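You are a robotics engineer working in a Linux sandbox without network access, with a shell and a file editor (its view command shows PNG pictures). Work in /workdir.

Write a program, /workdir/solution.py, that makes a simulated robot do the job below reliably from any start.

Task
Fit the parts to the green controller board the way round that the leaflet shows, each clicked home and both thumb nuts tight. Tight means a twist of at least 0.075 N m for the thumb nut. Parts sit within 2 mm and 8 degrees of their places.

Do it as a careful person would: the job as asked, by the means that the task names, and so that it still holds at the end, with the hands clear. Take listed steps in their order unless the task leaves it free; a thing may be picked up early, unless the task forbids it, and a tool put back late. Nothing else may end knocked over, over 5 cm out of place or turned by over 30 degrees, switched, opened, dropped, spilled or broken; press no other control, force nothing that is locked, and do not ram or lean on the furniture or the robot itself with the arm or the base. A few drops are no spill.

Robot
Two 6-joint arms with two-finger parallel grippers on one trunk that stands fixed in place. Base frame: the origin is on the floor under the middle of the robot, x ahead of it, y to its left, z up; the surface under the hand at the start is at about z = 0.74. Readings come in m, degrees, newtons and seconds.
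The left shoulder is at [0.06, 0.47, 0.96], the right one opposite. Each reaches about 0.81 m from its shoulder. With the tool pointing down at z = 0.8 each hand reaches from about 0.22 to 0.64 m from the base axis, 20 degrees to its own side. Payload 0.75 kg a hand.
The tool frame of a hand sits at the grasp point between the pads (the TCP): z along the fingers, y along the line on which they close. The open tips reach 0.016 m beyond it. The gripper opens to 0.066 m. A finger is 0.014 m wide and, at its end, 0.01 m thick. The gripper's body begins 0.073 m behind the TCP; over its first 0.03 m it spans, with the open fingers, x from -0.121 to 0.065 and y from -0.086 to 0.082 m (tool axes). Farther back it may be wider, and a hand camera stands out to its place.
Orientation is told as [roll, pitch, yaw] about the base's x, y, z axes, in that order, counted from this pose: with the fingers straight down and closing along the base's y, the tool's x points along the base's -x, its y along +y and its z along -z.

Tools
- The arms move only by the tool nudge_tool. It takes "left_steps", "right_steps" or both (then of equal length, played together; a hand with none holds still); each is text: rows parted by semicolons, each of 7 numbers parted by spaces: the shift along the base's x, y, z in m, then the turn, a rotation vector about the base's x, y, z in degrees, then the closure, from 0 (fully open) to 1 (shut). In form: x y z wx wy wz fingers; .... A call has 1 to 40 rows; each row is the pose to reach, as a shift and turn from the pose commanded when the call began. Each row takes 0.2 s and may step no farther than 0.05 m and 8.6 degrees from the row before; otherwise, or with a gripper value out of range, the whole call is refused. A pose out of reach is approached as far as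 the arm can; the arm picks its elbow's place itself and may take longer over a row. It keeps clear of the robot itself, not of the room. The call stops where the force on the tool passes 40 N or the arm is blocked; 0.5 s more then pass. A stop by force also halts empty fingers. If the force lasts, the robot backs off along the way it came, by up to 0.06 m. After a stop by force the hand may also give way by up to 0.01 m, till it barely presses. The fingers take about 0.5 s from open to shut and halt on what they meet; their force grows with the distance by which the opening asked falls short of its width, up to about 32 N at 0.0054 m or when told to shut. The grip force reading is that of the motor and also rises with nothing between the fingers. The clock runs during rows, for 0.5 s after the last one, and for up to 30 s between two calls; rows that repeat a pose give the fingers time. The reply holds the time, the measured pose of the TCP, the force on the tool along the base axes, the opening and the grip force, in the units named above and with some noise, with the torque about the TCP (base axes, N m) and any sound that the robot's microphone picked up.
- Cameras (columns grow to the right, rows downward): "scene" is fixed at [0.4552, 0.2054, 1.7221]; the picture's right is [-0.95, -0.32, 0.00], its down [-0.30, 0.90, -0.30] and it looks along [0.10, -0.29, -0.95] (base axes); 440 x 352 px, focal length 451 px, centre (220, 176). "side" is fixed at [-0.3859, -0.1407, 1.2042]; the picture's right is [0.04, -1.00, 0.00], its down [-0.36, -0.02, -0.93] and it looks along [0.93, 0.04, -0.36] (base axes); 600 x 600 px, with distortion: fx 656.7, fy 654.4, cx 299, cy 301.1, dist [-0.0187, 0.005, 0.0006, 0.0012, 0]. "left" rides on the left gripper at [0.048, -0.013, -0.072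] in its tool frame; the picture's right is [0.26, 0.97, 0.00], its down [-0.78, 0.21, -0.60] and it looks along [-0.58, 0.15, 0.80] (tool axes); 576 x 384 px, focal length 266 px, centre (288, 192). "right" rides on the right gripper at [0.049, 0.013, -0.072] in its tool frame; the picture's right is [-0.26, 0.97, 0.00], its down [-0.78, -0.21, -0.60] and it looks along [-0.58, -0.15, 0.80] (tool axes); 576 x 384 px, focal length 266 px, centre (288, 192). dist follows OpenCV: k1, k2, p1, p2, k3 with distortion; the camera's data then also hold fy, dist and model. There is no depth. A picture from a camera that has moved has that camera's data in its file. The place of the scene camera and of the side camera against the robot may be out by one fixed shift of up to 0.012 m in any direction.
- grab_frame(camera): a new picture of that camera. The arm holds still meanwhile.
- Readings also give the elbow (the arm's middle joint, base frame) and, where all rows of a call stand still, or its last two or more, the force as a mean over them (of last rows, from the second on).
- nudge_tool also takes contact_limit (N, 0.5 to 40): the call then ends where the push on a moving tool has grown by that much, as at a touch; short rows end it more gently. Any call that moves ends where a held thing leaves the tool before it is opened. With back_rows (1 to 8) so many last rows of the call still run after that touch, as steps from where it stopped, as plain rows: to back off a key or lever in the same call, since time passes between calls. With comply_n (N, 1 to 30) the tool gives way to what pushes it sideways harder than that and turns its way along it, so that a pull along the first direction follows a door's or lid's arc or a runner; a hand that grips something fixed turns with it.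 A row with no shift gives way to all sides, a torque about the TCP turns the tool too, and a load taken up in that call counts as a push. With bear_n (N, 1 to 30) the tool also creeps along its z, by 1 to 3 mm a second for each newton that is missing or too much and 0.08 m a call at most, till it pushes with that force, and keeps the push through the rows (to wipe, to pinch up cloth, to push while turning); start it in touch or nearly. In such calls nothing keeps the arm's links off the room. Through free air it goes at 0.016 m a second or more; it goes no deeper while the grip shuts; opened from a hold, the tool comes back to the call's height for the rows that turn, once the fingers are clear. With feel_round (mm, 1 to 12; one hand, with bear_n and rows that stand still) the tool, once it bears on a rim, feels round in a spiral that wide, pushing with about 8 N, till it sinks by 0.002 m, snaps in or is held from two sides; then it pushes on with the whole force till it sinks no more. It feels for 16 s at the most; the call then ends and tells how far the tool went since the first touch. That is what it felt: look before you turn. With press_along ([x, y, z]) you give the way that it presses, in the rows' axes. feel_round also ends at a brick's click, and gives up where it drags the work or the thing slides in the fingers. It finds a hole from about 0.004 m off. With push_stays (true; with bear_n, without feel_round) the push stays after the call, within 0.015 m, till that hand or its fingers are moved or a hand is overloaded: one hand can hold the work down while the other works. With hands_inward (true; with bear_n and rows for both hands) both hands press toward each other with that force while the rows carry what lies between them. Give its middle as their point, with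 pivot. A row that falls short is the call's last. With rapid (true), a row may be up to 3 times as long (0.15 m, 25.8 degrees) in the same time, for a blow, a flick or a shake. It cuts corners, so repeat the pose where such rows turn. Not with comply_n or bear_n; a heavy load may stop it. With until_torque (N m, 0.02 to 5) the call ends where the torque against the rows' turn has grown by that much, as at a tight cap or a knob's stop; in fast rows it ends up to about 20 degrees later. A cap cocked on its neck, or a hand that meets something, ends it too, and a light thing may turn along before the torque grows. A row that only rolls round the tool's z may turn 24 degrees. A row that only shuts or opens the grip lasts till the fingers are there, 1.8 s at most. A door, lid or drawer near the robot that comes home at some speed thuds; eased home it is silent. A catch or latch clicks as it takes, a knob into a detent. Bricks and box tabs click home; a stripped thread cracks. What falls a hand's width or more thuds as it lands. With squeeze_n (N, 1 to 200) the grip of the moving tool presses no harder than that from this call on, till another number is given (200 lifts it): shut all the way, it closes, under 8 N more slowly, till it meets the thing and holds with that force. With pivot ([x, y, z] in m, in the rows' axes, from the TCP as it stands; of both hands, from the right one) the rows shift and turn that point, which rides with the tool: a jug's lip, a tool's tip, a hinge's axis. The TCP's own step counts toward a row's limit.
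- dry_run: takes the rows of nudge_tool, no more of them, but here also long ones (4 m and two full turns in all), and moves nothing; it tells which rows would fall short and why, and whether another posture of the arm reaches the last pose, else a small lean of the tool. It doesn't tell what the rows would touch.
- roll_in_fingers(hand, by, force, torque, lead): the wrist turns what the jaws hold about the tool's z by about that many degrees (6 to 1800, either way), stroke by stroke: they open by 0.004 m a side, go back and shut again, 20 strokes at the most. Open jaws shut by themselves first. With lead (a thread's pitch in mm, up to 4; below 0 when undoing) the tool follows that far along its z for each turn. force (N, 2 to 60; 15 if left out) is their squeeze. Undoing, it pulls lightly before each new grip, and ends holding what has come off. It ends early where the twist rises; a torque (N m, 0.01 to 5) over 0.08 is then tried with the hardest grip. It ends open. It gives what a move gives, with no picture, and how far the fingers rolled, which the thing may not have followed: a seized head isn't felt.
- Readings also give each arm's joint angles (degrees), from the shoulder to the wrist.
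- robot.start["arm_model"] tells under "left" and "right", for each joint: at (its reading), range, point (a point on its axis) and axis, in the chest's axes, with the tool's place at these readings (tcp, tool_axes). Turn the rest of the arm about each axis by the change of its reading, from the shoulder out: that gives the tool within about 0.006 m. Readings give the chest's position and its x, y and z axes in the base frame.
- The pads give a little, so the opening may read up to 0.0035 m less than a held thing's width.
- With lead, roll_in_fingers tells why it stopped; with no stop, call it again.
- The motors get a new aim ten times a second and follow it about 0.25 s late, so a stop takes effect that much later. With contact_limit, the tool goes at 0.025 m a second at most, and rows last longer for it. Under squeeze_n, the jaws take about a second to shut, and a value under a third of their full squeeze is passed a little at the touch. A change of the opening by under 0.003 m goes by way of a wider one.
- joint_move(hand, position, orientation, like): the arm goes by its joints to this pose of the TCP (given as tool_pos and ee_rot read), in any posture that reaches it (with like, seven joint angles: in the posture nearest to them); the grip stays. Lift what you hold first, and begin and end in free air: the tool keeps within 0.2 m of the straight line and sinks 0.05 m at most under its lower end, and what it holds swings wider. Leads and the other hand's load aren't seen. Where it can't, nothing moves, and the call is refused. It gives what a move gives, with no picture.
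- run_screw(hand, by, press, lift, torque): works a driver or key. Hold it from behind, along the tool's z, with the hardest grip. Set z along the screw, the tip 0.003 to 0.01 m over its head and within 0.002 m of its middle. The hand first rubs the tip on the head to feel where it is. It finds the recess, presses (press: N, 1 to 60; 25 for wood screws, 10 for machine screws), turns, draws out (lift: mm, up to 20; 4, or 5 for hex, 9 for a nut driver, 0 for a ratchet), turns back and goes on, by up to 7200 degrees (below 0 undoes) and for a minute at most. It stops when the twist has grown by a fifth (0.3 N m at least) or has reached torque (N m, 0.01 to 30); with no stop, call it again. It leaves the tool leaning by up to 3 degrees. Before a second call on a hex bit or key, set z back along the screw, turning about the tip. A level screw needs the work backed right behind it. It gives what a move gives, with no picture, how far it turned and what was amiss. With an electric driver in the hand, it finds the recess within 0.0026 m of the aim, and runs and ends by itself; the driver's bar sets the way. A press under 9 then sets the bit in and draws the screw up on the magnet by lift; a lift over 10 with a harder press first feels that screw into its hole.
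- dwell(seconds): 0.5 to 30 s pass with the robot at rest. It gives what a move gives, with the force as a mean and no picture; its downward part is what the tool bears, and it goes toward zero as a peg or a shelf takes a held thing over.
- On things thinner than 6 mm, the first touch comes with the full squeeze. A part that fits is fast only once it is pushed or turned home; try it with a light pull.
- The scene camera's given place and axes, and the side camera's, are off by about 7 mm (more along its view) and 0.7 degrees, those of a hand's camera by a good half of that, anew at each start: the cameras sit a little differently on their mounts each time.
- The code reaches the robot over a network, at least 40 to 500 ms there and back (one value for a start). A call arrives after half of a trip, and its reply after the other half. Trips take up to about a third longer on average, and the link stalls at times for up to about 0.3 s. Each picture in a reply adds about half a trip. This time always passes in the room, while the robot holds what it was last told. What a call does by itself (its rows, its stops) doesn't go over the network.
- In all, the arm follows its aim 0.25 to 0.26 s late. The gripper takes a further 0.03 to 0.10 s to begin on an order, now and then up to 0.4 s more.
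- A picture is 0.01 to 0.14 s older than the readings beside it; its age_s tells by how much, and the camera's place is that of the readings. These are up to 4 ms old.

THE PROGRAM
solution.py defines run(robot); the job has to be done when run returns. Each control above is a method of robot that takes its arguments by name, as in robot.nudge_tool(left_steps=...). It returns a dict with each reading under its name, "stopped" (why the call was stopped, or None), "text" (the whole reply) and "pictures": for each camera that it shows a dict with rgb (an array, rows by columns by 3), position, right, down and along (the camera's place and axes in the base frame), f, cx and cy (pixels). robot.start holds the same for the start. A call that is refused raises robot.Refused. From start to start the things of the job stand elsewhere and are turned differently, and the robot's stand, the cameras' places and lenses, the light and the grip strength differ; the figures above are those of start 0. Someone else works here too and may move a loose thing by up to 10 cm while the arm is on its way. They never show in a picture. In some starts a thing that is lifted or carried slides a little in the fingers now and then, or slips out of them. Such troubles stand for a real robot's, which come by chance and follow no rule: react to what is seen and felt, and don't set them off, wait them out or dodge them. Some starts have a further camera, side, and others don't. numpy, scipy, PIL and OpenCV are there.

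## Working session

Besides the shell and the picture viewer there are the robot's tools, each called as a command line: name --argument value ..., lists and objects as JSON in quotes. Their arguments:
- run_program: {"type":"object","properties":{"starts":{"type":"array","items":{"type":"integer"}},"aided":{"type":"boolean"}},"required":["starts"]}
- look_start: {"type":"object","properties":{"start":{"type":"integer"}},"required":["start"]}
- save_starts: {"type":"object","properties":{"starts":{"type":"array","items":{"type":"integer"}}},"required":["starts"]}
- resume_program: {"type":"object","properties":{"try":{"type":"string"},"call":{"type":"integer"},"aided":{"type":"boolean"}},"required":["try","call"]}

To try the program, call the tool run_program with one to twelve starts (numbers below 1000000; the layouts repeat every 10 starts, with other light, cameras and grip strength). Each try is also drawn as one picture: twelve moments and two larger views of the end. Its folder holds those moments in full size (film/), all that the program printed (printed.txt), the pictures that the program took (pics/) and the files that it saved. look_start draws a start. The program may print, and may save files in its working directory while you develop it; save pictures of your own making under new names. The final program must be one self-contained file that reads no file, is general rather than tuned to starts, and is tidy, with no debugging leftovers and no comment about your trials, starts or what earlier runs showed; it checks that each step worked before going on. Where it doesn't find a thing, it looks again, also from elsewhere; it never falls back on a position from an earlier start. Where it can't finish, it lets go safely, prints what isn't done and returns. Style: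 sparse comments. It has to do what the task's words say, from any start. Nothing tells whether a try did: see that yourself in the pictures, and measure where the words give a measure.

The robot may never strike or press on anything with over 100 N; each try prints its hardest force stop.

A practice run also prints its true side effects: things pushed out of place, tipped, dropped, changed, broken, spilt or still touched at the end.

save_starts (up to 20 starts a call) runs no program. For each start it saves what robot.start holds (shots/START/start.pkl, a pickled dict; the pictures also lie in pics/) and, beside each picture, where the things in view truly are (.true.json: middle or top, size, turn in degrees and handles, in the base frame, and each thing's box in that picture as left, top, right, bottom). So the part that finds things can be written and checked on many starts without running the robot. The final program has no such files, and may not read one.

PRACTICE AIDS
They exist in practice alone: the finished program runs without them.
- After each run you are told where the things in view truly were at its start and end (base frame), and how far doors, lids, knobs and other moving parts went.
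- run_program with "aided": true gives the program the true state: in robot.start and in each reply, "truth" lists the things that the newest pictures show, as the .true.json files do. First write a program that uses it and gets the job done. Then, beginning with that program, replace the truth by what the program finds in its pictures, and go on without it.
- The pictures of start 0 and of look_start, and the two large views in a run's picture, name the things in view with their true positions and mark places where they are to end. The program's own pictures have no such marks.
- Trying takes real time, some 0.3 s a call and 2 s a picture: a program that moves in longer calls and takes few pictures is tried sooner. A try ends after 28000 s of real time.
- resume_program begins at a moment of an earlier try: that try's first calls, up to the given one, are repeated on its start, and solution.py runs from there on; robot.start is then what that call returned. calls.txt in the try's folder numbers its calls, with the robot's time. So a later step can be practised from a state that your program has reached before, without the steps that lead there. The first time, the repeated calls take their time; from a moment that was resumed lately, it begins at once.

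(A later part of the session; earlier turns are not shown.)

```bash
cd /workdir; cat src/work.py
```

```text
from plan import *

# The leaflet's order, with each part's seat in the board's frame.
STEPS = [('driver', -84, 47, 2.5), ('driver', -44, 47, 2.5), ('driver', -4, 47, 2.5),
         ('relay', 42, 47, 2.5), ('relay', 88, 47, 2.5), ('processor', -72, 2, 2.5), ('radio', -16, 2, 2.5),
         ('display', 62, -2, 2.5), ('nut', 29, -2, 17), ('nut', 95, -2, 17),
         ('wide terminal', -82, -48, 0), ('narrow terminal', -34, -48, 0), ('fuse', 18, -48, 0), ('knob', 78, -48, 7)]


def note(*things):
    pass


def tag(text):
    pass


def found(match, shape):
    return match.share > 0.35 and match.score > 0.06 * shape.radius ** 2


def squared(held, grasp, shape):
    """A part's pose in the tool's frame once the pads have centred it and turned it parallel."""
    ideal = inv(grasp.hold)
    centre = apply(ideal, shape.centre)
    pitched = turned(ideal, centre, rotvec(held @ grasp.hold) * (0, 1, 0))
    return shifted(pitched, (apply(held, shape.centre) - centre) * (1, 0, 1))


class Fitter(Planner):
    def inspect(self, part):
        """Look at a loose part and its neighbours from close by."""
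        hands = [hand for hand in self.hands if hand.sightings]
        hand = min(hands, key=lambda hand: max(norm(part.centre - SHOULDER[hand.side]), 650) + 30 * (hand is self.helper))
        tag('inspect ' + part.name)
        view = self.look_at(hand, part.centre, 135)
        if view is None:
            return []
        view = view.without([BEAM, self.leaflet])
        match = search(part.shape, part.T, [view], 10)[0]
        note('inspect', part.name, match.score, match.share, untwist(inv(part.T) @ match.T)[[0, 1, 5]])
        if found(match, part.shape):
            part.T, part.score, part.share = match
        else:
            self.lose(part)
        self.observe([view], upright(SHAPES), 0.3)
        if part not in self.loose:
            raise Setback('the %s is not where it was' % part.name)
        return [view]

    def opening(self, part, T):
        """A width at which the fingers pass between a part and its neighbours."""
        gap = self.gauge(part, table=False)
        least = 2 * np.abs(apply(inv(T) @ part.T, gripped(part.name))[:, 1]).max()

        def room(width):
            points = np.vstack([apply(lifted(T, height), finger_points(width)) for height in (0, 8)])
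            return min(gap(points), (width - least) / 2, 6.5) - width / 1000

        return max(np.arange(min(least + 5, OPEN - 1), OPEN, 2), key=room)

    def sight(self, hand, part, views, reach):
        """Correct a part's pose by a new picture; the earlier ones help if it has stayed put."""
        view = hand.look().without([BEAM, self.leaflet])
        match = refine(part.shape, part.T, close_ups(part.shape, part.T, [view], 8), level_grid(reach, 0.2))
        change = untwist(inv(part.T) @ match.T)
        note('  sight', match.score, match.share, change[[0, 1, 5]])
        if not found(match, part.shape) or norm(change[:2]) > reach - 0.5 or abs(change[5]) > 9:
            raise Setback('the %s is not where it was' % part.name)
        views = [view] + [old for old in views if old.hand is hand]
        return refine(part.shape, match.T, close_ups(part.shape, match.T, views), level_grid(2, 0.1), steps=(3,)).T

    def pick(self, part, plan, views):
        hand, grasp = plan.hand, plan.grasp
        hold = inv(part.T) @ plan.start @ grasp.hold
        width = self.opening(part, part.T @ hold)
        tag('hover ' + part.name)
        hand.grip(width)
        self.travel(hand, lifted(part.T @ hold, 35))
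        part.T = self.sight(hand, part, views, 6)
        tag('down ' + part.name)
        error = hand.descend(part.T @ hold, 1.4)
        note('  down', error)
        if norm(error) > 3:
            raise Setback('the fingers did not get round the %s' % part.name)
        part.T = self.sight(hand, part, views, 3)
        tag('shut ' + part.name)
        before = hand.tool
        hand.grip(0)
        note('  width', hand.width - grasp.width, untwist(inv(before) @ hand.tool))
        if not -2.8 < hand.width - grasp.width < (1 if plan.final else 12):
            hand.grip(width)
            raise Setback('the grip on the %s failed' % part.name)
        hand.load = Part(part.name, squared(inv(hand.tool) @ part.T @ hold @ inv(grasp.hold), grasp, part.shape))
        self.loose.remove(part)
        hand.load.T = self.check_load(hand, hand.look(), hand.tool[2, :3] @ ry(90), np.arange(-4.5, 4.5, 0.1)).T
        hand.line(hand.pose_at(self.raised(hand, hand.tool, CARRY)))

    def check_load(self, hand, view, way, slides):
        """See how far the held part has slid between the pads along a way in the tool's frame."""
        load = hand.load
        patch = Patch(view, hand.mount, load.centre, load.shape.radius + 6, load.shape.radius / 45)
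        match = best_shift(load.shape, load.T, [patch], slides[None, :, None] * way * (1, 0, 1))
        note('  hand', match.score, match.share, (match.T - load.T)[:3, 3])
        return match

    def release(self, hand, T, spare=8):
        part, hand.load = Part(hand.load.name, T), None
        hand.sweep([hand.joints])
        hand.grip(hand.width + spare)
        hand.rise(30)
        return part

    def set_down(self, plan):
        hand = plan.hand
        tag('stage')
        self.bring(hand, plan.goal)
        note('  set down', hand.descend(lifted(plan.goal @ inv(hand.load.T), 1), 3))
        hand.glide(lifted(plan.goal @ inv(hand.load.T), -1.5))
        self.loose.append(self.release(hand, plan.goal, 14))

    def bring(self, hand, place):
        """Carry the held part to well above a place; returns a view from there."""
        tag('carry')
        self.travel(hand, hand.pose_at(self.raised(hand, place @ inv(hand.load.T), CARRY)))
        tag('over ' + hand.load.name)
        view = hand.look()
        match = self.check_load(hand, view, -hand.tool[2, :3], np.arange(-1.5, 8, 0.1))
        if norm(match.T - hand.load.T) > 1.2:
            hand.load.T = match.T
        return view

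    def seat_seen(self, view, seat):
        """A seat's pose as the board's print shows it from here."""
        marks = register(view, self.board, 2)
        local = seat if marks is None else view.camera @ inv(marks[0]) @ inv(self.board) @ seat
        note('  board', marks and len(marks[1][0]), untwist(inv(seat) @ local))
        return local if norm((local - seat)[:3, 3]) < 3 else seat

    def push(self, hand, T, force):
        """Push down towards T, harder step by step, until something snaps or the force is reached."""
        for more in (0, 5, 5, 5, 5, 5, 5):
            hand.glide(T, push=more)
            note('   ', more, (hand.tool - T)[:3, 3] @ self.board[:3, :3], hand.force[2], hand.heard('snap', 'click'))
            if hand.heard('snap', 'click'):
                return True
            if hand.force[2] > force:
                break
        return False

    def insert(self, hand, seat):
        """Bring the held part into its socket or onto its stud, trying a little to the side after a miss."""
        name, depth = hand.load.name, FITS[hand.load.name].depth
        for aside in ((0, 0), (0, 0), (1.4, 0), (-1.4, 0), (0, 1.2), (0, -1.2)):
            place = self.seat_seen(self.bring(hand, seat), seat)
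            T = place @ inv(hand.load.T) @ pose(None, (*aside, 0))
            note('  over', hand.descend(lifted(T, depth + 1.5)))
            tag('push ' + name)
            hand.glide(lifted(T, depth - 3), 0.4)
            note('    in', (hand.tool - T)[:3, 3] @ self.board[:3, :3], hand.force[2])
            if name == 'nut':
                home, caught = False, self.catch_thread(hand, T)
            else:
                home = hand.heard('snap', 'click') or self.push(hand, T, 17)
                caught = home or (hand.tool - T)[2, 3] < 2.8
            if caught:
                hand.look()
                return self.release(hand, place), home
            note('MISS')
            hand.line(lifted(T, 30))
        raise Setback('the %s did not go in' % name)

    def catch_thread(self, hand, T):
        """Give the nut a first turn and try it with a light pull."""
        hand.glide(lifted(T, -2.5))
        start = hand.tool[2, 3]
        note('    on', (hand.tool - T)[:3, 3] @ self.board[:3, :3], hand.force[2])
        if start - T[2, 3] > 1.6:
            return False
        hand.spin(min(hand.aim[5] + 100, self.spin_room(hand, hand.aim)[1]))
        hand.rest()
        for _ in range(3):
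            hand.rise(3)
            note('    pull', hand.tool[2, 3] - start, hand.force[2])
            if hand.force[2] < -14 or hand.tool[2, 3] - start > 2:
                break
        caught = hand.tool[2, 3] - start < 2
        hand.rest()
        return caught

    def spin_room(self, hand, q):
        """The widest range of the wrist's roll in which the gripper keeps clear of everything."""
        gap, rolls = self.gauge(), np.arange(-150, 151, 10)
        runs = ndimage.label([self.room(gap, hand.pose_at(np.r_[q[:5], roll]), BODY) > 8 for roll in rolls])[0]
        if not runs.any():
            raise Setback('there is no room to turn the nut')
        return rolls[runs == np.bincount(runs)[1:].argmax() + 1][[0, -1]]

    def tighten(self, hand, nut):
        """Run the nut down stroke by stroke, until the pads slip on it at well over the twist asked for."""
        tag('tighten')
        for lean in np.arange(0, 7, 1.5):
            T = tool_pose(apply(nut.T, (0, 0, 6 + lean / 6)), heading(hand.outward(nut.centre)), lean)
            q = hand.solve(T @ pose(None, (0, 0, -13.6)))
            if q[2] > 42:
                break
        first, last = self.spin_room(hand, q)
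        T = hand.pose_at(np.r_[q[:5], first]) @ pose(None, (-0.5, 0, 0))
        note('  strokes', lean, q, first, last)
        self.travel(hand, lifted(T, 30))
        turned, free, tight = 0, [], False
        for _ in range(12 + int(2600 / (last - first + 1))):
            hand.grip(25)
            hand.spin(first)
            if norm((T - hand.tool)[:3, 3] * (0.9, 0.9, 1)) > 1.7:
                hand.line(lifted(T, 30))
                note('  centre', hand.descend(T))
                hand.rest()
            hand.grip(0, squeeze_n=28)
            note('   grip', hand.width, (hand.tool - T)[:3, 3])
            if hand.width < 14:
                continue
            for roll in ((first + last) / 2, last):
                turned += roll - hand.aim[5]
                hand.spin(roll)
                note('     ', turned, hand.twist)
                usual = np.median(free or 0.04)
                if turned > 1200 and hand.twist > usual + 0.08:
                    tight = self.twist_borne(hand, first) > usual + 0.1
                    break
                free.append(hand.twist)
            if tight or turned > 3600:
                break
        hand.grip(25, squeeze_n=200)
        hand.rise(30)
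        return tight

    def twist_borne(self, hand, first):
        hand.grip(25)
        hand.spin(first)
        hand.grip(0)
        twists = []
        for step in range(1, 5):
            hand.spin(first + 20 * step)
            twists.append(hand.twist)
        note('   borne', np.array(twists) * 100, hand.width)
        return np.mean(twists)

    def press(self, hand, part):
        tag('press ' + part.name)
        gap = self.gauge()
        choice = min((self.choose(hand, gap, part.shape, part.T, grasp) for grasp in presses(part.name)),
                     key=lambda choice: choice.cost + choice.grasp.cost)
        T = choice.place @ choice.grasp.hold
        self.travel(hand, lifted(T, 35))
        hand.grip(choice.grasp.width)
        note('  press', 180 - tilt(T), hand.descend(lifted(T, 5), 1.3))
        hand.glide(lifted(T, 1), 0.4)
        snapped = hand.heard('snap', 'click') or self.push(hand, T, 26)
        hand.look()
        hand.line(lifted(T, 30))
        hand.look()
        return snapped

    def calibrate_helper(self):
        hand = self.helper
        tag('helper')
        x = 40 * np.sign(apply(inv(self.board), SHOULDER[hand.side])[0])
        board = None
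        for spins in ((120, 150), (-30, 0, 30), (-120, -150), (-90, 90)):
            view = self.look_at(hand, apply(self.board, (x, -10, 0)), 200, spins=spins)
            if view is None:
                continue
            if board is None:
                seen = spot_board(view)[1]
                seen = seen if seen[:3, 0] @ self.board[:3, 0] > 0 else seen @ pose(rz(180))
            marks = register(view, seen if board is None else board, 12 if board is None else 8)
            note('helper', marks and len(marks[1][0]))
            if marks:
                hand.sightings.append((view.joints, marks[1]))
                board = calibrate(hand, seen if board is None else board, True)
        if board is None:
            raise Setback('the second hand could not see the board')
        self.join_frames(board)

    def join_frames(self, board):
        """Find both waists' errors from where each arm sees the board."""
        def apart(turns):
            A, B = (turned(T, SHOULDER[hand.side], (0, 0, turn))
                    for T, hand, turn in zip((self.board, board), (self.main, self.helper), turns))
            return np.r_[untwist(inv(A) @ B)[[0, 1, 5]] / (2, 2, 0.3), turns / 2]

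        turns = least_squares(apart, np.zeros(2)).x
        note('waists', turns, apart(turns)[:3] * (2, 2, 0.3))
        self.main.offsets[0] += turns[0]
        self.helper.offsets[0] += turns[1]
        change = turned(pose(), SHOULDER[self.main.side], (0, 0, turns[0]))
        self.board, self.leaflet = change @ self.board, (change @ self.leaflet[0], *self.leaflet[1:])
        self.ground = [apply(change, (*point, 0))[:2] for point in self.ground]
        for part in self.loose + self.fitted:
            part.T = change @ part.T

    def move_on(self, name, place):
        """Move a part of this kind one stage on; true once it is fitted."""
        self.seek(name)
        seat = self.board @ pose(None, place)
        parts = [part for part in self.loose if part.name == name]
        parts = [part for part in parts if part.score > 0.4 * max(map(score_of, parts))]
        plan, part = min(((self.plan(part, seat), part) for part in parts), key=lambda pair: pair[0].cost)
        if plan.hand is self.helper and not self.helper.sightings:
            self.calibrate_helper()
            return False
        views = self.inspect(part)
        plan = self.plan(part, seat)
        note('plan', name, plan.hand.side, plan.final, plan.cost, 180 - tilt(plan.grasp.hold), part.centre)
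        if plan.cost == np.inf:
            raise Setback('the %s is out of reach' % name)
        if not plan.hand.sightings:
            return False
        self.pick(part, plan, views)
        if not plan.final:
            self.set_down(plan)
            self.loose[-1].score = 1e4
            return False
        part, home = self.insert(plan.hand, plan.goal)
        tag('left ' + name)
        plan.hand.look()
        if name == 'nut':
            home = self.tighten(plan.hand, part)
        elif not home:
            home = self.press(plan.hand, part) or self.press(plan.hand, part)
        note('HOME' if home else 'NOT HOME', name)
        self.fitted.append(part)
        return True
```

```bash
cd /workdir; cat src/plan.py
```

```text
from survey import *

# For each kind of part: the heights between which it is gripped, how far it goes in,
# and the height and opening at which the fingertips can press it home.
Fit = namedtuple('Fit', 'tips top depth face straddle')
FITS = {'driver': Fit(13.2, 22, 6, 22, 0), 'relay': Fit(15, 26, 7, 31, 0), 'processor': Fit(6.3, 10.1, 6, 11.1, 0),
        'radio': Fit(6.3, 10.1, 6, 10.1, 11), 'display': Fit(6.3, 10.1, 6, 10.1, 27), 'nut': Fit(6.5, 13, 2, 13, 0),
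        'wide terminal': Fit(11, 21, 8, 23, 0), 'narrow terminal': Fit(11, 21, 8, 23, 0),
        'fuse': Fit(12.5, 22, 10, 22, 0), 'knob': Fit(5, 15, 12, 17, 0)}
PAD = np.array([(x, 0, 15.6 - up) for up in np.arange(0, 16, 0.5) for x in np.arange(-7, 12, 0.2)
                if -1.5 - 0.36 * up <= x <= 8.2 + 0.2 * up])
LEANS = (3, *range(-48, 55, 6))
Grasp = namedtuple('Grasp', 'hold width cost')
Plan = namedtuple('Plan', 'cost hand grasp start goal final')
Choice = namedtuple('Choice', 'cost grasp place')
cost_of = attrgetter('cost')


@lru_cache(None)
def gripped(name):
    """The corners of the solids that lie between the pads."""
    return np.vstack([corners for corners, *_ in SHAPES[name].solids
                      if corners[:, 2].max() > FITS[name].tips and corners[:, 2].min() < FITS[name].top])


def pads_at(yaw, lean, point, span):
    """The tool's pose with its tips at the point's height and the lowest span of its pads centred on it."""
    pad = apply(tool_pose((0, 0, 0), 0, lean), PAD)
    low = pad[:, 2].min()
    return tool_pose(point - rz(yaw) @ (pad[pad[:, 2] < low + span, 0].mean(), 0, low), yaw, lean)


@lru_cache(None)
def grasps(name):
    """Poses of the tool in the part's frame, with the pads flat on two opposite faces."""
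    fit, corners, found = FITS[name], gripped(name), []
    middle = np.r_[(corners.max(0) + corners.min(0))[:2] / 2, fit.tips]
    for yaw, lean in product(range(0, SHAPES[name].period or 1, 90), LEANS):
        hold, width = pads_at(yaw, lean, middle, fit.top - fit.tips), np.ptp((corners @ rz(yaw))[:, 1])
        if name == 'nut' and 0 <= lean <= 6:
            hold = shifted(hold, 1.3 * hold[:3, 0])  # nearer to the axis about which the wrist rolls
        if width < 50:
            found.append(Grasp(hold, width, (lean / 25) ** 2 + (fit.top < 11 and yaw % 180 > 0)))
    return found


def presses(name):
    fit = FITS[name]
    return [Grasp(pads_at(yaw, lean, np.array([name == 'driver', 0, fit.face]), 0.4), fit.straddle, (lean / 20) ** 2)
            for yaw, lean in product(range(0, SHAPES[name].period or 1, 180 if fit.straddle else 90), LEANS)]


def strain(hand, T):
    """How awkward it is for the arm to come down on a pose; infinite if it can't."""
    if not (hand.reaches(T) and hand.reaches(lifted(T, 35))):
        return np.inf
    q = hand.solve(T)
    return (max(0, 48 - q[2]) / 12) ** 2 + (max(0, 30 - q[4]) / 10) ** 2 + (q[5] / 300) ** 2


class Planner(Surveyor):
    def crowding(self, gap, T, width):
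        """How tight it is for the tool to come down on a pose; infinite if it would touch something."""
        fingers, body = (min(self.room(gap, lifted(T, height), points) for height in (0, 15, 35))
                         for points in (finger_points(width), BODY))
        return (2.5 / fingers) ** 2 + (12 / body) ** 2 if fingers > 1 and body > 4 else np.inf

    def choose(self, hand, gap, shape, place, grasp, skews=(0,)):
        """The cost of a grasp on a part at a place, which may count as turned by its symmetry or by a skew."""
        options = []
        for turn, skew in product(range(0, 360, shape.period or 20), skews if shape.period else (0,)):
            T = turned(place @ pose(rz(turn)), apply(place, shape.centre), (0, 0, skew))
            options.append((Choice(strain(hand, T @ grasp.hold) + (skew / 7) ** 2, grasp, T), abs(skew) / 2))
        best = Choice(np.inf, grasp, place)
        for choice, wider in sorted(options, key=lambda option: option[0].cost):
            if choice.cost + 0.5 < best.cost:
                cost = choice.cost + self.crowding(gap, choice.place @ grasp.hold, grasp.width + 8 + wider)
                best = min(best, choice._replace(cost=cost), key=cost_of)
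        return best

    def spots(self):
        """Places that are surely on the table."""
        corners = apply(self.board, [(x, y, 0) for x in (-115, 115) for y in (-75, 75)])[:, :2]
        hull = ConvexHull(np.vstack([corners, *self.ground])).equations
        points = self.field()[::12, ::12][self.seen[::12, ::12] > 0.5] * (1, 1, 0) + (0, 0, TABLE)
        return points[(points[:, :2] @ hull[:, :2].T + hull[:, 2]).max(1) < 0]

    def plan(self, part, seat):
        """The easiest next move of a part: to its seat, or first to a free spot on the table."""
        gap, shape = self.gauge(part), part.shape
        picks = [self.choose(self.main, gap, shape, part.T, grasp) for grasp in grasps(part.name)]
        fits = [self.choose(self.main, gap, shape, seat, grasp) for grasp in grasps(part.name)]
        if part.name == 'nut':
            fits = [fit._replace(cost=fit.cost + ((180 - tilt(fit.grasp.hold)) / 4) ** 4) for fit in fits]
        best = min((Plan(pick.cost + pick.grasp.cost + fit.cost, self.main, pick.grasp, pick.place, fit.place, True)
                    for pick, fit in zip(picks, fits)), key=cost_of)
        fit = min(fits, key=lambda fit: fit.cost + fit.grasp.cost)
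        for hand, toll in ((self.main, 5), (self.helper, 9)):
            if fit.cost + fit.grasp.cost + toll > best.cost:
                break
            pick = min((self.choose(hand, gap, shape, part.T, grasp, range(-40, 41, 10)) for grasp in grasps(part.name)),
                       key=lambda pick: pick.cost + pick.grasp.cost)
            cost = pick.cost + pick.grasp.cost + fit.cost + fit.grasp.cost + toll
            if cost < best.cost:
                extra, stage = self.staging(part, gap, hand, pick.grasp, fit.grasp)
                best = min(best, Plan(cost + extra, hand, pick.grasp, pick.place, stage, False), key=cost_of)
        return best

    def staging(self, part, gap, hand, first, second):
        """A pose on the table where one hand can leave the part and the main hand can take it up."""
        apart, options = self.gauge(part, table=False), []
        for spot in self.spots():
            free = apart(spot[None] + (0, 0, 5)) - part.shape.radius
            if free > 10:
                for yaw in range(0, 360, 20):
                    T = pose(rz(yaw), spot)
                    options.append((strain(hand, T @ first.hold) + 10 / free + norm(spot - part.centre) / 500, T))
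        best = (np.inf, None)
        for cost, T in sorted(options, key=lambda option: option[0]):
            if cost + 0.7 < best[0]:
                cost += self.choose(self.main, gap, part.shape, T, second).cost
            if cost + 0.5 < best[0]:
                best = min(best, (cost + self.crowding(gap, T @ first.hold, first.width + 8), T),
                           key=lambda option: option[0])
        return best
```

```bash
cd /workdir; cat src/geometry.py src/shapes.py src/view.py src/match.py
```

```text
from collections import namedtuple
from copy import copy
from functools import lru_cache
from itertools import product
from operator import attrgetter

import cv2
import numpy as np
from scipy import ndimage
from scipy.optimize import least_squares
from scipy.spatial import ConvexHull
from scipy.spatial.transform import Rotation

# Lengths are in millimetres and angles in degrees; poses are 4x4 matrices.

inv = np.linalg.inv
norm = np.linalg.norm
DOWN = np.diag([-1.0, 1.0, -1.0])
SHOULDER = {'left': np.array([60.0, 470.0, 960.0]), 'right': np.array([60.0, -470.0, 960.0])}
UPPER_ARM, FOREARM, WRIST_TO_TCP, KINK = 305.85, 300.0, 199.7, 11.227


def rz(a):
    c, s = np.cos(np.radians(a)), np.sin(np.radians(a))
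    return np.array([[c, -s, 0], [s, c, 0], [0, 0, 1]])


def ry(a):
    c, s = np.cos(np.radians(a)), np.sin(np.radians(a))
    return np.array([[c, 0, s], [0, 1, 0], [-s, 0, c]])


def rotation(vector):
    return cv2.Rodrigues(np.radians(np.asarray(vector, float)))[0]


def rotvec(R):
    return Rotation.from_matrix(R[:3, :3]).as_rotvec(degrees=True)


def pose(R=None, p=(0, 0, 0)):
    T = np.eye(4)
    T[:3, 3] = p
    if R is not None:
        T[:3, :3] = R
    return T


def twist(x):
    return pose(rotation(x[3:6]), x[:3])


def untwist(T):
    return np.r_[T[:3, 3], rotvec(T)]


def shifted(T, d):
    return pose(T[:3, :3], T[:3, 3] + d)


def lifted(T, dz):
    return shifted(T, (0, 0, dz))


def apply(T, points):
    return np.asarray(points, float) @ T[:3, :3].T + T[:3, 3]


def wrap(a):
    return (a + 180) % 360 - 180


def heading(v):
    return np.degrees(np.arctan2(v[1], v[0]))


def tilt(T):
    return np.degrees(np.arccos(np.clip(T[2, 2], -1, 1)))


def box_skin(low, high, step):
    axes = [np.linspace(a, b, int((b - a) / step) + 2) for a, b in zip(low, high)]
    points = np.stack(np.meshgrid(*axes), -1).reshape(-1, 3)
    return points[((points == low) | (points == high)).any(1)]


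def tool_pose(p, yaw, lean=0.0):
    """Fingers down, then leant so that they point ahead along yaw with the camera underneath."""
    return pose(rz(yaw) @ ry(-lean) @ DOWN, p)


def forward(side, q):
    base = rz(q[0])
    fore = base @ ry(q[1] + q[2])
    R = fore @ rz(q[3]) @ ry(q[4]) @ rz(q[5])
    upper = (base @ ry(q[1] + KINK))[:, 2]
    return pose(R, SHOULDER[side] + UPPER_ARM * upper + FOREARM * fore[:, 2] + WRIST_TO_TCP * R[:, 2])


def inverse(side, T):
    """Waist, shoulder, elbow, forearm roll, wrist pitch and wrist roll; stretched out if too far."""
    w = T[:3, 3] - WRIST_TO_TCP * T[:3, 2] - SHOULDER[side]
    c = np.clip((w @ w - UPPER_ARM ** 2 - FOREARM ** 2) / (2 * UPPER_ARM * FOREARM), -1, 1)
    bend = np.arccos(c)
    upper = np.arctan2(np.hypot(w[0], w[1]), w[2])
    upper -= np.arctan2(FOREARM * np.sin(bend), UPPER_ARM + FOREARM * c)
    q = [heading(w), np.degrees(upper) - KINK, np.degrees(bend) + KINK]
    M = (rz(q[0]) @ ry(q[1] + q[2])).T @ T[:3, :3]
    roll, pitch, spin = heading(M[:, 2]), tilt(M), heading((-M[2, 0], M[2, 1]))
    if abs(roll) > 90:
        roll, pitch, spin = wrap(roll + 180), -pitch, wrap(spin + 180)
    return np.array(q + [roll, pitch, spin])


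def jacobian(side, q):
    T = forward(side, q)
    columns = []
    for step in np.eye(6) * 0.01:
        U = forward(side, q + step)
        columns.append(np.r_[U[:3, 3] - T[:3, 3], rotvec(U @ inv(T))] / 0.01)
    return np.array(columns).T
from geometry import *

# Colours are relative to the table's.
BLACK, METAL, WHITE = (0.15, 0.15, 0.15), (0.8, 0.8, 0.8), (1.05, 1.05, 1.05)
PURPLE, ORANGE, BLUE = (0.35, 0.15, 0.5), (1.0, 0.42, 0.15), (0.08, 0.27, 0.75)
RED, GREEN, YELLOW = (0.8, 0.12, 0.1), (0.25, 0.65, 0.33), (0.95, 0.75, 0.15)
BRASS, TARNISH = (0.85, 0.6, 0.17), (0.32, 0.22, 0.07)
SCREEN, DARK = (0.07, 0.12, 0.19), (0.22, 0.22, 0.22)


def block(x0, x1, y0, y1, z0, z1, colour=BLACK):
    return np.array([(x, y, z) for x in (x0, x1) for y in (y0, y1) for z in (z0, z1)], float), colour


def slab(x, y, length, width, z0, z1, colour=BLACK):
    return block(x - length / 2, x + length / 2, y - width / 2, y + width / 2, z0, z1, colour)


def drum(x, y, radius, z0, z1, colour=BLACK, top=None):
    angles = np.linspace(0, 2 * np.pi, 24 if radius > 5 else 12, endpoint=False)
    return np.array([(x + r * np.cos(a), y + r * np.sin(a), z)
                     for r, z in ((radius, z0), (top or radius, z1)) for a in angles]), colour


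class Shape:
    """A union of coloured convex solids that looks the same after a turn by period (0: by any turn)."""

    def __init__(self, *solids, period=360):
        self.period = period
        self.solids = [(corners, np.unique(ConvexHull(corners).equations.round(6) + 0.0, axis=0), np.array(colour))
                       for corners, colour in solids]
        self.corners = np.vstack([corners for corners, _ in solids])
        self.low, self.high = self.corners.min(0), self.corners.max(0)
        self.centre, self.radius = (self.low + self.high) / 2, norm(self.high - self.low) / 2

    def draw(self, T, u, v):
        """What the rays (u, v, 1) from the origin see of the shape at T, before white."""
        picture = np.ones((len(v), len(u), 3), np.float32)
        nearest = np.zeros(picture.shape[:2], np.float32)
        for corners, planes, colour in self.solids:
            p = apply(T, corners)
            rows, cols = (slice(*np.searchsorted(ticks, [flat.min(), flat.max()]))
                          for ticks, flat in ((v, p[:, 1] / p[:, 2]), (u, p[:, 0] / p[:, 2])))
            seen = planes @ inv(T)
            a, b, c = (-seen[:, :3] / (seen[:, 3:] + 1e-9)).astype(np.float32).T[..., None, None]
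            closeness = a * u[cols] + (b * v[rows, None] + c)
            front = seen[:, 3] > 0
            entry = closeness[front].min(0)
            hit = entry > np.maximum(closeness[~front].max(0), nearest[rows, cols])
            shade = 0.8 + planes[front, :3] @ (0.06, 0.03, 0.2)
            picture[rows, cols][hit] = shade[closeness[front].argmin(0)[hit], None] * colour
            nearest[rows, cols][hit] = entry[hit]
        return picture

    def distance(self, points):
        return np.min([(planes[:, :3] @ points.T + planes[:, 3:]).max(0) for _, planes, _ in self.solids], 0)


def finger(sign, width, length=45.0):
    corners = [(x, sign * (width / 2 + y), 15.6 - up) for up in (0, length)
               for x in (8.2 + 0.2 * up, -1.5 - 0.36 * up) for y in (0.1 * up, 2.25 + 0.44 * up)]
    return np.array(corners), BLACK


def module(length, width, rows, colour, *on_top):
    """A circuit card that stands on rows of pins."""
    under = [slab(0, y, span, 2.5, 6, 8.5) for y, span in rows]
    pins = [slab(0, y, span - 2, 0.6, 0, 6, BRASS) for y, span in rows]
    return Shape(slab(0, 0, length, width, 8.5, 10.1, colour), *on_top, *under, *pins)


def terminal(poles):
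    xs = 5 * (np.arange(poles) - (poles - 1) / 2)
    return Shape(slab(0, -2, 5 * poles, 15, 8, 23, GREEN), slab(0, 0, 5 * poles - 1, 8, 0, 8, GREEN),
                 *[drum(x, -4, 1.9, 22, 23.1, METAL) for x in xs],
                 *[slab(x, -9.4, 3, 0.3, 12, 16) for x in xs])


SHAPES = {
    'driver': module(20.6, 15.6, [(6.35, 20), (-6.35, 20)], PURPLE, drum(-7, 0, 1.7, 10.1, 12.2, METAL),
                     *[slab(3.5, y, 12, 0.9, 10.1, 22, METAL) for y in (-4, -1.3, 1.3, 4)]),
    'relay': Shape(slab(0, 0, 28, 13, 5.6, 30.5, ORANGE), slab(10, 0, 3, 13.1, 6.6, 30.55, WHITE),
                   slab(-9, 0, 1, 8, 0, 6, METAL), slab(9, 0, 1, 5, 0, 6, METAL)),
    'processor': module(44, 19, [(7.6, 38), (-7.6, 38)], BLUE, slab(-19.3, 0, 9, 7.6, 10.1, 14.1, METAL),
                        slab(3, 0, 7, 7, 10.1, 11.1), slab(14, 0, 4, 4, 10.1, 12, METAL)),
    'radio': module(22, 17, [(6.35, 15), (-6.35, 15)], RED, slab(-4, 0, 11, 9, 10.1, 13, METAL),
                    drum(7, 0, 2.1, 10.1, 23)),
    'display': module(80, 34, [(13, 30), (-13, 10)], BLACK, slab(0, 0, 42, 22, 10.1, 16, WHITE),
                      slab(0, 1.7, 37.6, 15, 15, 16.05, SCREEN), *[drum(x, 0, 3.5, 9, 10.15, DARK) for x in (-33, 33)]),
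    'nut': Shape(drum(0, 0, 8.5, 4.1, 13.2, BRASS), drum(0, 0, 5.5, 0, 4.1, TARNISH), drum(0, 0, 2.9, 12, 13.25, TARNISH),
                 period=0),
    'wide terminal': terminal(4),
    'narrow terminal': terminal(2),
    'fuse': Shape(slab(0, 0, 14, 12, 0, 22, YELLOW), slab(0, 0, 9, 7, 21, 22.05, METAL), period=180),
    'knob': Shape(drum(0, 0, 11, 0, 16, (0.8, 0.8, 0.8)), drum(0, 0, 10.4, 15, 17, (1.7, 1.7, 1.7)), period=0),
}
from shapes import *

FOCAL, MIDDLE, SIZE = 266.5, np.array([287.5, 191.5]), (576, 384)
MOUNT = {'left': twist([48.3, -12.75, -72.8, -31.18, -23.97, 72.42]),
         'right': twist([48.3, 12.75, -72.8, -25.72, -33.35, 100.78])}


def project(camera, points):
    p = apply(inv(camera), points)
    return p[..., :2] / np.maximum(p[..., 2:], 1e-3) * FOCAL + MIDDLE


def rays(camera, pixels):
    flat = (np.asarray(pixels, float) - MIDDLE) / FOCAL
    return flat @ camera[:3, :2].T + camera[:3, 2]


def on_level(camera, pixels, z):
    d = rays(camera, pixels)
    return camera[:3, 3] + d * (z - camera[2, 3]) / d[..., 2:]


def sample(image, pixels, border=cv2.BORDER_REPLICATE):
    grid = np.clip(pixels, -1e4, 1e4).astype(np.float32)
    if grid.ndim == 2:
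        return sample(image, grid[None], border)[0]
    return cv2.remap(image, grid, None, cv2.INTER_LINEAR, borderMode=border)


def blur(image, sigma):
    return cv2.GaussianBlur(image, (0, 0), sigma)


def across(runs):
    return runs[..., ::-1] * (1, -1) / (norm(runs, axis=-1, keepdims=True) + 1e-9)


def white_of(rgb):
    """The commonest of the pale tints in a picture."""
    pixels = cv2.resize(rgb, None, fx=0.125, fy=0.125, interpolation=cv2.INTER_AREA).reshape(-1, 3) + 1.0
    tints = pixels / pixels.mean(1, keepdims=True)
    weights = np.minimum(pixels.mean(1), 80) ** 2 * (pixels.max(1) < 250) + 1e-6
    white = np.ones(3)
    for spread in (0.25, 0.15, 0.1, 0.07, 0.05):
        white = np.average(tints, 0, weights * np.exp(-0.5 * (norm(tints - white, axis=1) / spread) ** 2) + 1e-30)
    return white.astype(np.float32)


class View:
    """A hand camera's picture, with the joint readings at the time."""

    def __init__(self, hand, picture, width):
        self.hand, self.width, self.rgb = hand, width, picture['rgb']
        axes = np.array([picture['right'], picture['down'], picture['along']]).T
        camera = pose(Rotation.from_matrix(axes).as_matrix(), np.array(picture['position']) * 1000)
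        self.joints = inverse(hand.side, camera @ inv(MOUNT[hand.side]))
        self.white = white_of(self.rgb)
        self.clear = np.ones(self.rgb.shape[:2], np.uint8)
        for sign in (1, -1):
            corners = project(hand.mount, finger(sign, width, 70)[0])
            cv2.fillConvexPoly(self.clear, cv2.convexHull(corners.astype(np.int32)), 0)
        self.clear = cv2.erode(self.clear, np.ones((7, 7)))

    @property
    def tool(self):
        return forward(self.hand.side, self.joints + self.hand.offsets)

    @property
    def camera(self):
        return self.tool @ self.hand.mount

    def image(self):
        return self.rgb.astype(np.float32)

    def without(self, boxes):
        """A copy in which these boxes, like the fingers, count as hiding the scene."""
        view = copy(self)
        view.clear = self.clear.copy()
        for T, low, high in boxes:
            points = apply(inv(self.camera) @ T, box_skin(low, high, 50))
            points = points[points[:, 2] > 15]
            if len(points):
                cv2.fillConvexPoly(view.clear, cv2.convexHull(project(pose(), points).astype(np.int32)), 0)
        return view

    def shows(self, pixels):
        return sample(self.clear, pixels, cv2.BORDER_CONSTANT).astype(np.float32)
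from view import *

OPPONENT = np.array([[0.71, -0.71, 0], [0.41, 0.41, -0.82]], np.float32).T


def features(rgb):
    """Hue and edge direction, which both change little with the light."""
    tint = rgb @ OPPONENT / (rgb.mean(2, keepdims=True) + 0.12)
    logs = np.log(rgb + 0.08)
    gx, gy = (cv2.Sobel(logs, cv2.CV_32F, *order, scale=1 / 8) for order in ((1, 0), (0, 1)))
    xx, yy, xy = ((a * b).sum(2) for a, b in ((gx, gx), (gy, gy), (gx, gy)))
    edges = np.dstack([xx - yy, 2 * xy]) / (xx + yy + 0.008)[..., None]
    return np.dstack([tint * 0.9 / np.sqrt(0.3 + (tint ** 2).sum(2, keepdims=True)), 0.7 * edges])


class Patch:
    """A piece of a picture round a point, as a camera turned towards that point would show it."""

    def __init__(self, view, camera, centre, radius, cell):
        ahead = centre - camera[:3, 3]
        self.distance = norm(ahead)
        right = np.cross(camera[:3, 1], ahead)
        right /= norm(right)
        ahead = ahead / self.distance
        self.frame = pose(np.array([right, np.cross(ahead, right), ahead]).T, camera[:3, 3])
        self.cell = max(cell, 0.8 * self.distance / FOCAL)
        self.half = int(radius / self.cell) + 3
        self.ticks = np.arange(-self.half, self.half + 1) * self.cell / self.distance
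        u, v = np.meshgrid(self.ticks, self.ticks)
        pixels = project(camera, apply(self.frame, np.dstack([u, v, np.ones_like(u)])))
        soft = 0.5 * self.cell * FOCAL / self.distance
        self.rgb = sample(blur(view.image(), soft), pixels) / view.white
        glare = cv2.erode(np.float32(sample(view.rgb, pixels).min(2) > 240), np.ones((4, 4)))
        self.usable = (view.shows(pixels) * (1 - glare))[..., None]
        self.rgb /= np.percentile(self.rgb.mean(2), 60) + 1e-3
        self.features = features(blur(self.rgb, 0.5)) * self.usable

    def draw(self, shape, T):
        """The shape's picture, and the row and column of its corner."""
        place = inv(self.frame) @ T
        corners = apply(place, shape.corners)
        cells = corners[:, 1::-1] / corners[:, 2:] * self.distance / self.cell + self.half
        low, high = np.floor(cells.min(0)).astype(int) - 3, np.ceil(cells.max(0)).astype(int) + 4
        v, u = ((np.arange(a, b, 0.5, dtype=np.float32) - 0.25 - self.half) * self.cell / self.distance
                for a, b in zip(low, high))
        return blur(cv2.resize(shape.draw(place, u, v), None, fx=0.5, fy=0.5, interpolation=cv2.INTER_AREA), 0.75), low

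    def scores(self, shape, T, reach):
        """For each shift of up to reach cells: the match, the edges found and the edges expected."""
        picture, corner = self.draw(shape, T)
        wanted = features(picture)
        size = (wanted.shape[1] + 2 * reach, wanted.shape[0] + 2 * reach)
        shift = np.float32([[1, 0, reach - corner[1]], [0, 1, reach - corner[0]]])
        seen, usable = (cv2.warpAffine(image, shift, size, flags=cv2.INTER_NEAREST)
                        for image in (self.features, self.usable))
        shared, energy = (np.dstack([cv2.matchTemplate(*pair, cv2.TM_CCORR) for pair in pairs]) for pairs in (
            zip(np.dsplit(seen, 2), np.dsplit(wanted, 2)),
            [(usable, (half ** 2).sum(2)) for half in np.dsplit(wanted, 2)]))
        return np.dstack([(2 * shared - 0.6 * energy).sum(2), shared[..., 1], energy[..., 1]]) * self.cell ** 2

    def cells(self, points):
        p = apply(inv(self.frame), points)
        return p[..., :2] / p[..., 2:] * self.distance / self.cell


Match = namedtuple('Match', 'T score share')
score_of = attrgetter('score')


def level_grid(reach, step):
    ticks = np.arange(-reach, reach + step / 2, step)
    x, y = np.meshgrid(ticks, ticks)
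    return np.dstack([x, y, 0 * x])


def turned(T, centre, turn):
    return pose(None, centre) @ pose(rotation(turn)) @ pose(None, -centre) @ T


def best_shift(shape, T, patches, shifts):
    total, centre = 0, apply(T, shape.centre)
    for patch in patches:
        moves = patch.cells(centre + shifts) - patch.cells(centre)
        reach = int(np.abs(moves).max()) + 3
        total += cv2.remap(patch.scores(shape, T, reach), (moves + reach).astype(np.float32), None, cv2.INTER_CUBIC)
    best = np.unravel_index(total[..., 0].argmax(), total.shape[:2])
    score, found, expected = total[best] / len(patches)
    return Match(shifted(T, shifts[best]), score, found / (expected + 8))


def best_turn(shape, T, patches, shifts, axis, angles):
    centre = apply(T, shape.centre)
    return [best_shift(shape, turned(T, centre, np.multiply(axis, angle)), patches, shifts) for angle in angles]


def refine(shape, T, patches, shifts, axis=(0, 0, 1), steps=(8, 4)):
    for step in steps if shape.period or tilt(T) > 1 else ():
        a, b, c = best_turn(shape, T, patches, shifts, axis, (-step, 0, step))
        turn = step * np.clip((c.score - a.score) / max(2 * (2 * b.score - a.score - c.score), 1e-6), -1.2, 1.2)
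        T = best_turn(shape, b.T, patches, shifts, axis, [turn])[0].T
    return best_shift(shape, T, patches, shifts)


def close_ups(shape, T, views, reach=4, cells=45):
    return [Patch(view, view.camera, apply(T, shape.centre), shape.radius + reach, shape.radius / cells)
            for view in views]


def turns(shape, T, step):
    return np.arange(0, (shape.period or 1) if tilt(T) < 1 else 360, step)


def search(shape, T, views, reach):
    """The best matches of the shape on its level near T, in any heading."""
    angles = turns(shape, T, 12)
    trials = best_turn(shape, T, close_ups(shape, T, views, reach, 22), level_grid(reach, shape.radius / 22),
                       (0, 0, 1), angles)
    scores = np.array([trial.score for trial in trials])
    peaks = [i for i in np.argsort(-scores) if scores[i] >= max(np.roll(scores, 1)[i], np.roll(scores, -1)[i])]
    patches = close_ups(shape, trials[peaks[0]].T, views)
    return sorted((refine(shape, trials[i].T, patches, level_grid(2.5, 0.1)) for i in peaks[:3]),
                  key=score_of, reverse=True)
```

```bash
cd /workdir; cat src/hand.py src/scene.py
```

```text
from board import *

OPEN = 66.0
JOINT_RANGE = np.array([[-120, -60, 22, -85, 14, -170], [120, 69, 160, 85, 122, 170]])
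STIFFNESS = np.array([3, 6, 6, 1, 3, 0.5])  # N m a degree


class Setback(Exception):
    """A step did not work as planned."""


class Hand:
    """One arm with its gripper and camera. Poses are true ones, unless called command or reading."""

    def __init__(self, robot, side):
        self.robot, self.side, self.reply = robot, side, robot.start
        self.offsets, self.mount_shift, self.sightings = np.zeros(6), np.zeros(6), []
        self.closure, self.way, self.load = 0.0, np.ones(6), None
        self.take_stock()

    def take_stock(self):
        self.command, self.aim = self.reading, self.joints

    @property
    def reading(self):
        turn = Rotation.from_euler('xyz', self.reply[self.side + '_ee_rot'], degrees=True).as_matrix()
        return pose(turn @ DOWN, np.array(self.reply[self.side + '_tool_pos']) * 1000)

    @property
    def joints(self):
        return inverse(self.side, self.reading)

    @property
    def tool(self):
        return self.pose_at(self.joints)

    @property
    def mount(self):
        return remount(self.side, self.mount_shift)

    @property
    def width(self):
        return self.reply[self.side + '_gripper_width'] * 1000

    @property
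    def force(self):
        return np.array(self.reply.get(self.side + '_mean force', self.reply[self.side + '_force']))

    @property
    def twist(self):
        """The torque against a clockwise turn, seen from above."""
        return self.reply[self.side + '_ft_torque'][2]

    def heard(self, *sounds):
        lines = [line for line in self.reply['text'].splitlines() if line.startswith('heard')]
        return any(sound in line for sound in sounds for line in lines)

    def pose_at(self, q):
        return forward(self.side, q + self.offsets)

    def solve(self, T):
        return inverse(self.side, T) - self.offsets

    def reaches(self, T):
        q = self.solve(T)
        return bool(np.all(q > JOINT_RANGE[0]) and np.all(q < JOINT_RANGE[1]))

    def outward(self, point):
        d = (point - SHOULDER[self.side]) * (1, 1, 0)
        return d / norm(d)

    def lead(self, q):
        """How far each joint's command must lead it to overcome friction on the way to q."""
        self.way = np.where(np.abs(q - self.aim) > (0.05, 0.02, 0.3, 0.1, 0.05, 0.1), np.sign(q - self.aim), self.way)
        self.aim = q
        span = norm((forward(self.side, q)[:3, 3] - SHOULDER[self.side])[:2])
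        return np.where(self.way > 0, (0.12, -0.25, 0.1, 0.15, 0.15, 0.15),
                        (-0.12, -min(0.3 + 0.0045 * span, 2.9), -0.65, -0.15, -0.2, -0.15))

    def rows(self, commands):
        return ';'.join(' '.join('%.6f' % v for v in (*(T - self.command)[:3, 3] / 1000,
                                                      *rotvec(T @ inv(self.command)), self.closure))
                        for T in commands)

    def send(self, commands, **options):
        for first in range(0, len(commands), 40):
            batch = commands[first:first + 40]
            self.reply = self.robot.nudge_tool(**{self.side + '_steps': self.rows(batch)}, **options)
            self.command = batch[-1]
            if self.reply['stopped'] or 'out of reach' in self.reply['text']:
                reason = self.reply['stopped'] or 'out of reach'
                self.jump(self.joints)
                raise Setback('the arm stopped short: %s' % reason)

    def jump(self, q):
        """Go by the robot's own joint move, which also tells exactly where the command is."""
        command = forward(self.side, q)
        angles = Rotation.from_matrix(command[:3, :3] @ DOWN).as_euler('xyz', degrees=True)
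        self.take_stock()
        try:
            self.reply = self.robot.joint_move(hand=self.side, position=list(command[:3, 3] / 1000),
                                               orientation=list(angles))
        except self.robot.Refused as refusal:
            raise Setback(refusal) from None
        self.take_stock()
        if self.reply['stopped']:
            raise Setback('the arm stopped short: %s' % self.reply['stopped'])
        self.command = command

    def sweep(self, aims, hold=0, **options):
        """Turn the joints through the aims."""
        commands, a = [], inverse(self.side, self.command)
        for q in aims:
            b = q + self.lead(q)
            fine = [forward(self.side, joints) for joints in np.linspace(a, b, 11)]
            steps = np.array([untwist(inv(A) @ B) for A, B in zip(fine, fine[1:])])
            count = int(10 * max(norm(steps[:, :3], axis=1).max() / 42, norm(steps[:, 3:], axis=1).max() / 8)) + 1
            commands += [forward(self.side, joints) for joints in np.linspace(a, b, count + 1)[1:]]
            a = b
        self.send(commands + commands[-1:] * hold, **options)

    def straight(self, A, B, pace=15):
        """Joint aims along the straight way from pose A to pose B."""
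        shift, turn = (B - A)[:3, 3], rotvec(B @ inv(A))
        count = int(max(norm(shift) / pace, norm(turn) / 6)) + 1
        shares = np.r_[[0.1 / count] if norm(shift) > 8 else [], np.arange(1, count + 1) / count]
        return [self.solve(pose(rotation(turn * s) @ A[:3, :3], A[:3, 3] + shift * s)) for s in shares]

    def line(self, T, pace=15, **options):
        self.sweep(self.straight(self.pose_at(self.aim), T, pace), **options)

    def rise(self, height):
        self.line(lifted(self.pose_at(self.aim), height))

    def glide(self, T, gain=0.0, push=0.0):
        """Go on to T with the lead that the joints have now, and push down with push newtons more.

        The waist and elbow stick in a descent, so the other joints make up the tool's error, by gain.
        """
        J, free, trim = jacobian(self.side, self.aim)[:3], [1, 3, 4], np.zeros(6)
        error = (self.pose_at(self.aim) - self.tool)[:3, 3]
        trim[free] = np.linalg.solve(J[:, free].T @ J[:, free] + 0.3 * np.eye(3), J[:, free].T @ error)
        trim = gain * trim.clip(-1.5, 1.5) - np.degrees(J[2]) / 1000 * push / STIFFNESS
        start, q = inverse(self.side, self.command), self.solve(T)
        change, self.aim = q - self.aim + trim, q
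        self.send([forward(self.side, start + share * change) for share in (0.5, 1, 1)])

    def descend(self, T, tolerance=1.1, tries=3):
        """Come down on T in steady strokes, each joint's friction taken up first; returns what is missing."""
        for again in range(tries):
            if again:
                self.line(lifted(T, 30))
            self.sweep([self.solve(lifted(T, height)) + (0, 0, -bend, 0, bend, 0)
                        for height, bend in ((37, 2), (31, 0.5), (23, 0))], hold=1)
            for height, gain in ((14, 1), (6, 0.6), (0, 0.5)):
                self.glide(lifted(T, height), gain)
            error = (T - self.tool)[:3, 3]
            if norm(error * (1, 1, 0.5)) < tolerance:
                break
        return error

    def rest(self):
        """Move the command to the middle of the joints' friction, so that the arm stops creeping."""
        q = self.joints
        sag = (0, 0.0023 * norm((self.tool[:3, 3] - SHOULDER[self.side])[:2]), 0.28, 0, 0, 0)
        self.send([forward(self.side, q - sag)])
        self.aim = q

    def spin(self, angle):
        """Roll the wrist alone to this angle."""
        start = inverse(self.side, self.command)
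        rolls = np.linspace(start[5], angle, int(abs(angle - start[5]) / 22) + 2)[1:]
        for batch in np.array_split(rolls, int(abs(angle - start[5]) / 165) + 1):
            self.send([forward(self.side, np.r_[start[:5], roll]) for roll in batch])
        self.aim = np.r_[self.aim[:5], angle]

    def grip(self, width, **options):
        self.closure = float(np.clip(1 - width / OPEN, 0, 1))
        self.send([self.command] * 3, **options)

    def look(self):
        return View(self, self.robot.grab_frame(camera=self.side)['pictures'][self.side], self.width)
from hand import *

CARRY, HIGH, BENCH = 845.0, 1060.0, 445.0
LEAFLET_LEAN = rotation((-27, 0, 0))
BEAM = (pose(), (-200, -600, TABLE), (155, 600, 912))
BODY = np.vstack([box_skin(*corners, step) for *corners, step in (
    ((-23, -79, -100), (23, 79, -73), 14), ((-121, -38, -130), (65, 38, -73), 14),
    ((40, -23, -70), (58, 23, -62), 16), ((-35, -35, -240), (35, 35, -140), 35))])


def finger_points(width):
    ends = np.array([finger(sign, width, 88)[0].reshape(2, 4, 3) for sign in (1, -1)])
    return np.linspace(ends[:, 0], ends[:, 1], 18).reshape(-1, 3)


class Part:
    def __init__(self, name, T, score=0.0, share=1.0):
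        self.name, self.shape, self.T, self.score, self.share = name, SHAPES[name], T, score, share

    @property
    def box(self):
        return self.T, self.shape.low, self.shape.high

    def distance(self, point):
        return self.shape.distance(apply(inv(self.T), [point]))[0]

    @property
    def centre(self):
        return apply(self.T, self.shape.centre)


class Scene:
    """What is known of the room, and moves that keep clear of it."""

    def __init__(self, robot):
        self.hands = [Hand(robot, side) for side in ('left', 'right')]
        self.board = self.leaflet = self.active = None
        self.loose, self.fitted, self.ground, self.seen = [], [], [], 0

    def boxes(self, skip=None):
        boxes = [(pose(), (-2000, -2000, 0), (2000, 2000, TABLE)), BEAM]
        if self.board is not None:
            boxes += [(self.board, (-120, -78, -30), (120, 78, -18)), (self.board, (-110, -68, -30), (110, 68, 2))]
            boxes += [(self.board, (x - 3, y - 3, 0), (x + 3, y + 3, 19)) for x, y in ((29, -2), (95, -2), (78, -48))]
            boxes.append(self.leaflet)
        return boxes + [part.box for part in self.loose + self.fitted if part is not skip]

    def gauge(self, skip=None, table=True):
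        """A function that tells how far some points keep from everything but skip."""
        frames, lows, highs = (np.array(column, float) for column in zip(*self.boxes(skip)[0 if table else 1:]))
        frames = inv(frames)
        turns = frames[:, :3, :3].transpose(1, 0, 2).reshape(-1, 3)
        origins = (frames[:, :3, 3] - (lows + highs) / 2).T[..., None]
        halves = (highs - lows).T[..., None] / 2

        def gap(points):
            off = np.abs((turns @ points.T).reshape(3, len(frames), -1) + origins) - halves
            return (np.sqrt((off.clip(0) ** 2).sum(0)) + off.max(0).clip(None, 0)).min()
        return gap

    def raised(self, hand, T, z):
        U = lifted(T, max(0, z - T[2, 3]))
        for _ in range(60):
            if hand.reaches(U):
                break
            U = shifted(U, -4 * hand.outward(U[:3, 3]))
        return hand.solve(U)

    def tucked(self, hand, T, z):
        out = hand.outward(T[:3, 3])
        return hand.solve(tool_pose(SHOULDER[hand.side] * (1, 1, 0) + 330 * out + (0, 0, z), heading(out)))

    def route(self, hand, T):
        """Joint aims that take the hand, and what it holds, to T over everything."""
        A, gap = hand.pose_at(hand.aim), self.gauge()
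        points = np.vstack([BODY, finger_points(hand.width)])
        if hand.load:
            points = np.vstack([points, apply(hand.load.T, box_skin(*hand.load.box[1:], 12))])
        ends = [hand.aim, hand.solve(T)]
        room = min(12, *(gap(apply(hand.pose_at(q), points)) - 2 for q in ends))
        low = [[]] if min(A[2, 3], T[2, 3]) > CARRY - 5 or np.abs(ends[1] - ends[0])[:5].max() < 4 else []
        over = [[self.raised(hand, U, z) for U in (A, T)] for z in (CARRY, 870, 930, HIGH)]
        around = [[over[1][0], self.tucked(hand, A, z), self.tucked(hand, T, z), over[1][1]] for z in (950, HIGH)]
        for between in low + over + around:
            way = [ends[0], *between, ends[1]]
            if all(gap(apply(hand.pose_at(q), points)) > room for a, b in zip(way, way[1:])
                   for q in np.linspace(a, b, int(np.abs(b - a).max() / 3) + 2)):
                return way[1:]
        raise Setback('no clear way')

    def travel(self, hand, T):
        if self.active not in (None, hand):
            self.park(self.active)
        self.active = hand
        way = self.route(hand, T)
        if hand.tool[2, 3] < CARRY - 10 and len(way) > 1:
            hand.line(hand.pose_at(way.pop(0)))
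        last = way.pop() if T[2, 3] < CARRY - 10 and len(way) > 1 else None
        eased = [a + share * (b - a) for a, b in zip([hand.aim] + way, way) for share in (0.04, 1)]
        hand.sweep(eased, hold=2 if last is None else 0)
        if last is not None:
            hand.line(T, hold=2)

    def perch(self, hand, turn=30, span=220, lean=0):
        """A pose high over everything, with the arm turned inward."""
        yaw = turn if hand.side == 'right' else -turn
        return tool_pose(SHOULDER[hand.side] * (1, 1, 0) + rz(yaw) @ (span, 0, HIGH), yaw, lean)

    def room(self, gap, T, points):
        """How far the points of a tool at T keep from things and from the sides of the bench."""
        points = apply(T, points)
        if self.board is None:
            return gap(points)
        return min(gap(points), BENCH - np.abs(apply(inv(self.board), points)[:, 0]).max())

    def park(self, hand):
        self.active = hand
        self.travel(hand, self.perch(hand))
        self.active = None

    def viewpoint(self, hand, point, distance, spins=range(-150, 151, 30), leans=range(-15, 46, 15), floor=0):
        """A pose from which the hand's camera sees the point steeply and clear of the fingers, or None."""
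        choices = []
        for lean, spin, aside, stretch in product(leans, spins, (14, 24), (1, 1.2, 1.5, 1.9)):
            R = tool_pose((0, 0, 0), heading(hand.outward(point)), lean)[:3, :3] @ rz(spin)
            sight = ry(-aside)[:, 2]
            T = pose(R, point - R @ (hand.mount[:3, 3] + distance * stretch * sight))
            slant = np.degrees(np.arccos(-(R @ sight)[2]))
            cost = stretch + (max(0, slant - 22) / 25) ** 2 + np.abs(hand.solve(T) - hand.aim).max() / 400
            choices.append((cost + abs(lean) / 200, lifted(T, max(0, floor - T[2, 3]))))
        gap, points = self.gauge(), np.vstack([BODY, finger_points(OPEN)])
        for _, T in sorted(choices, key=lambda choice: choice[0]):
            sight = np.linspace(point + (0, 0, 40), (T @ hand.mount)[:3, 3], 12)[2:]
            if hand.reaches(T) and self.room(gap, T, points) > 16 and gap(sight) > 14:
                return T
        return None

    def look_at(self, hand, point, distance, **choices):
        T = self.viewpoint(hand, point, distance, **choices)
        if T is None:
            return None
        self.travel(hand, T)
        return hand.look()
```

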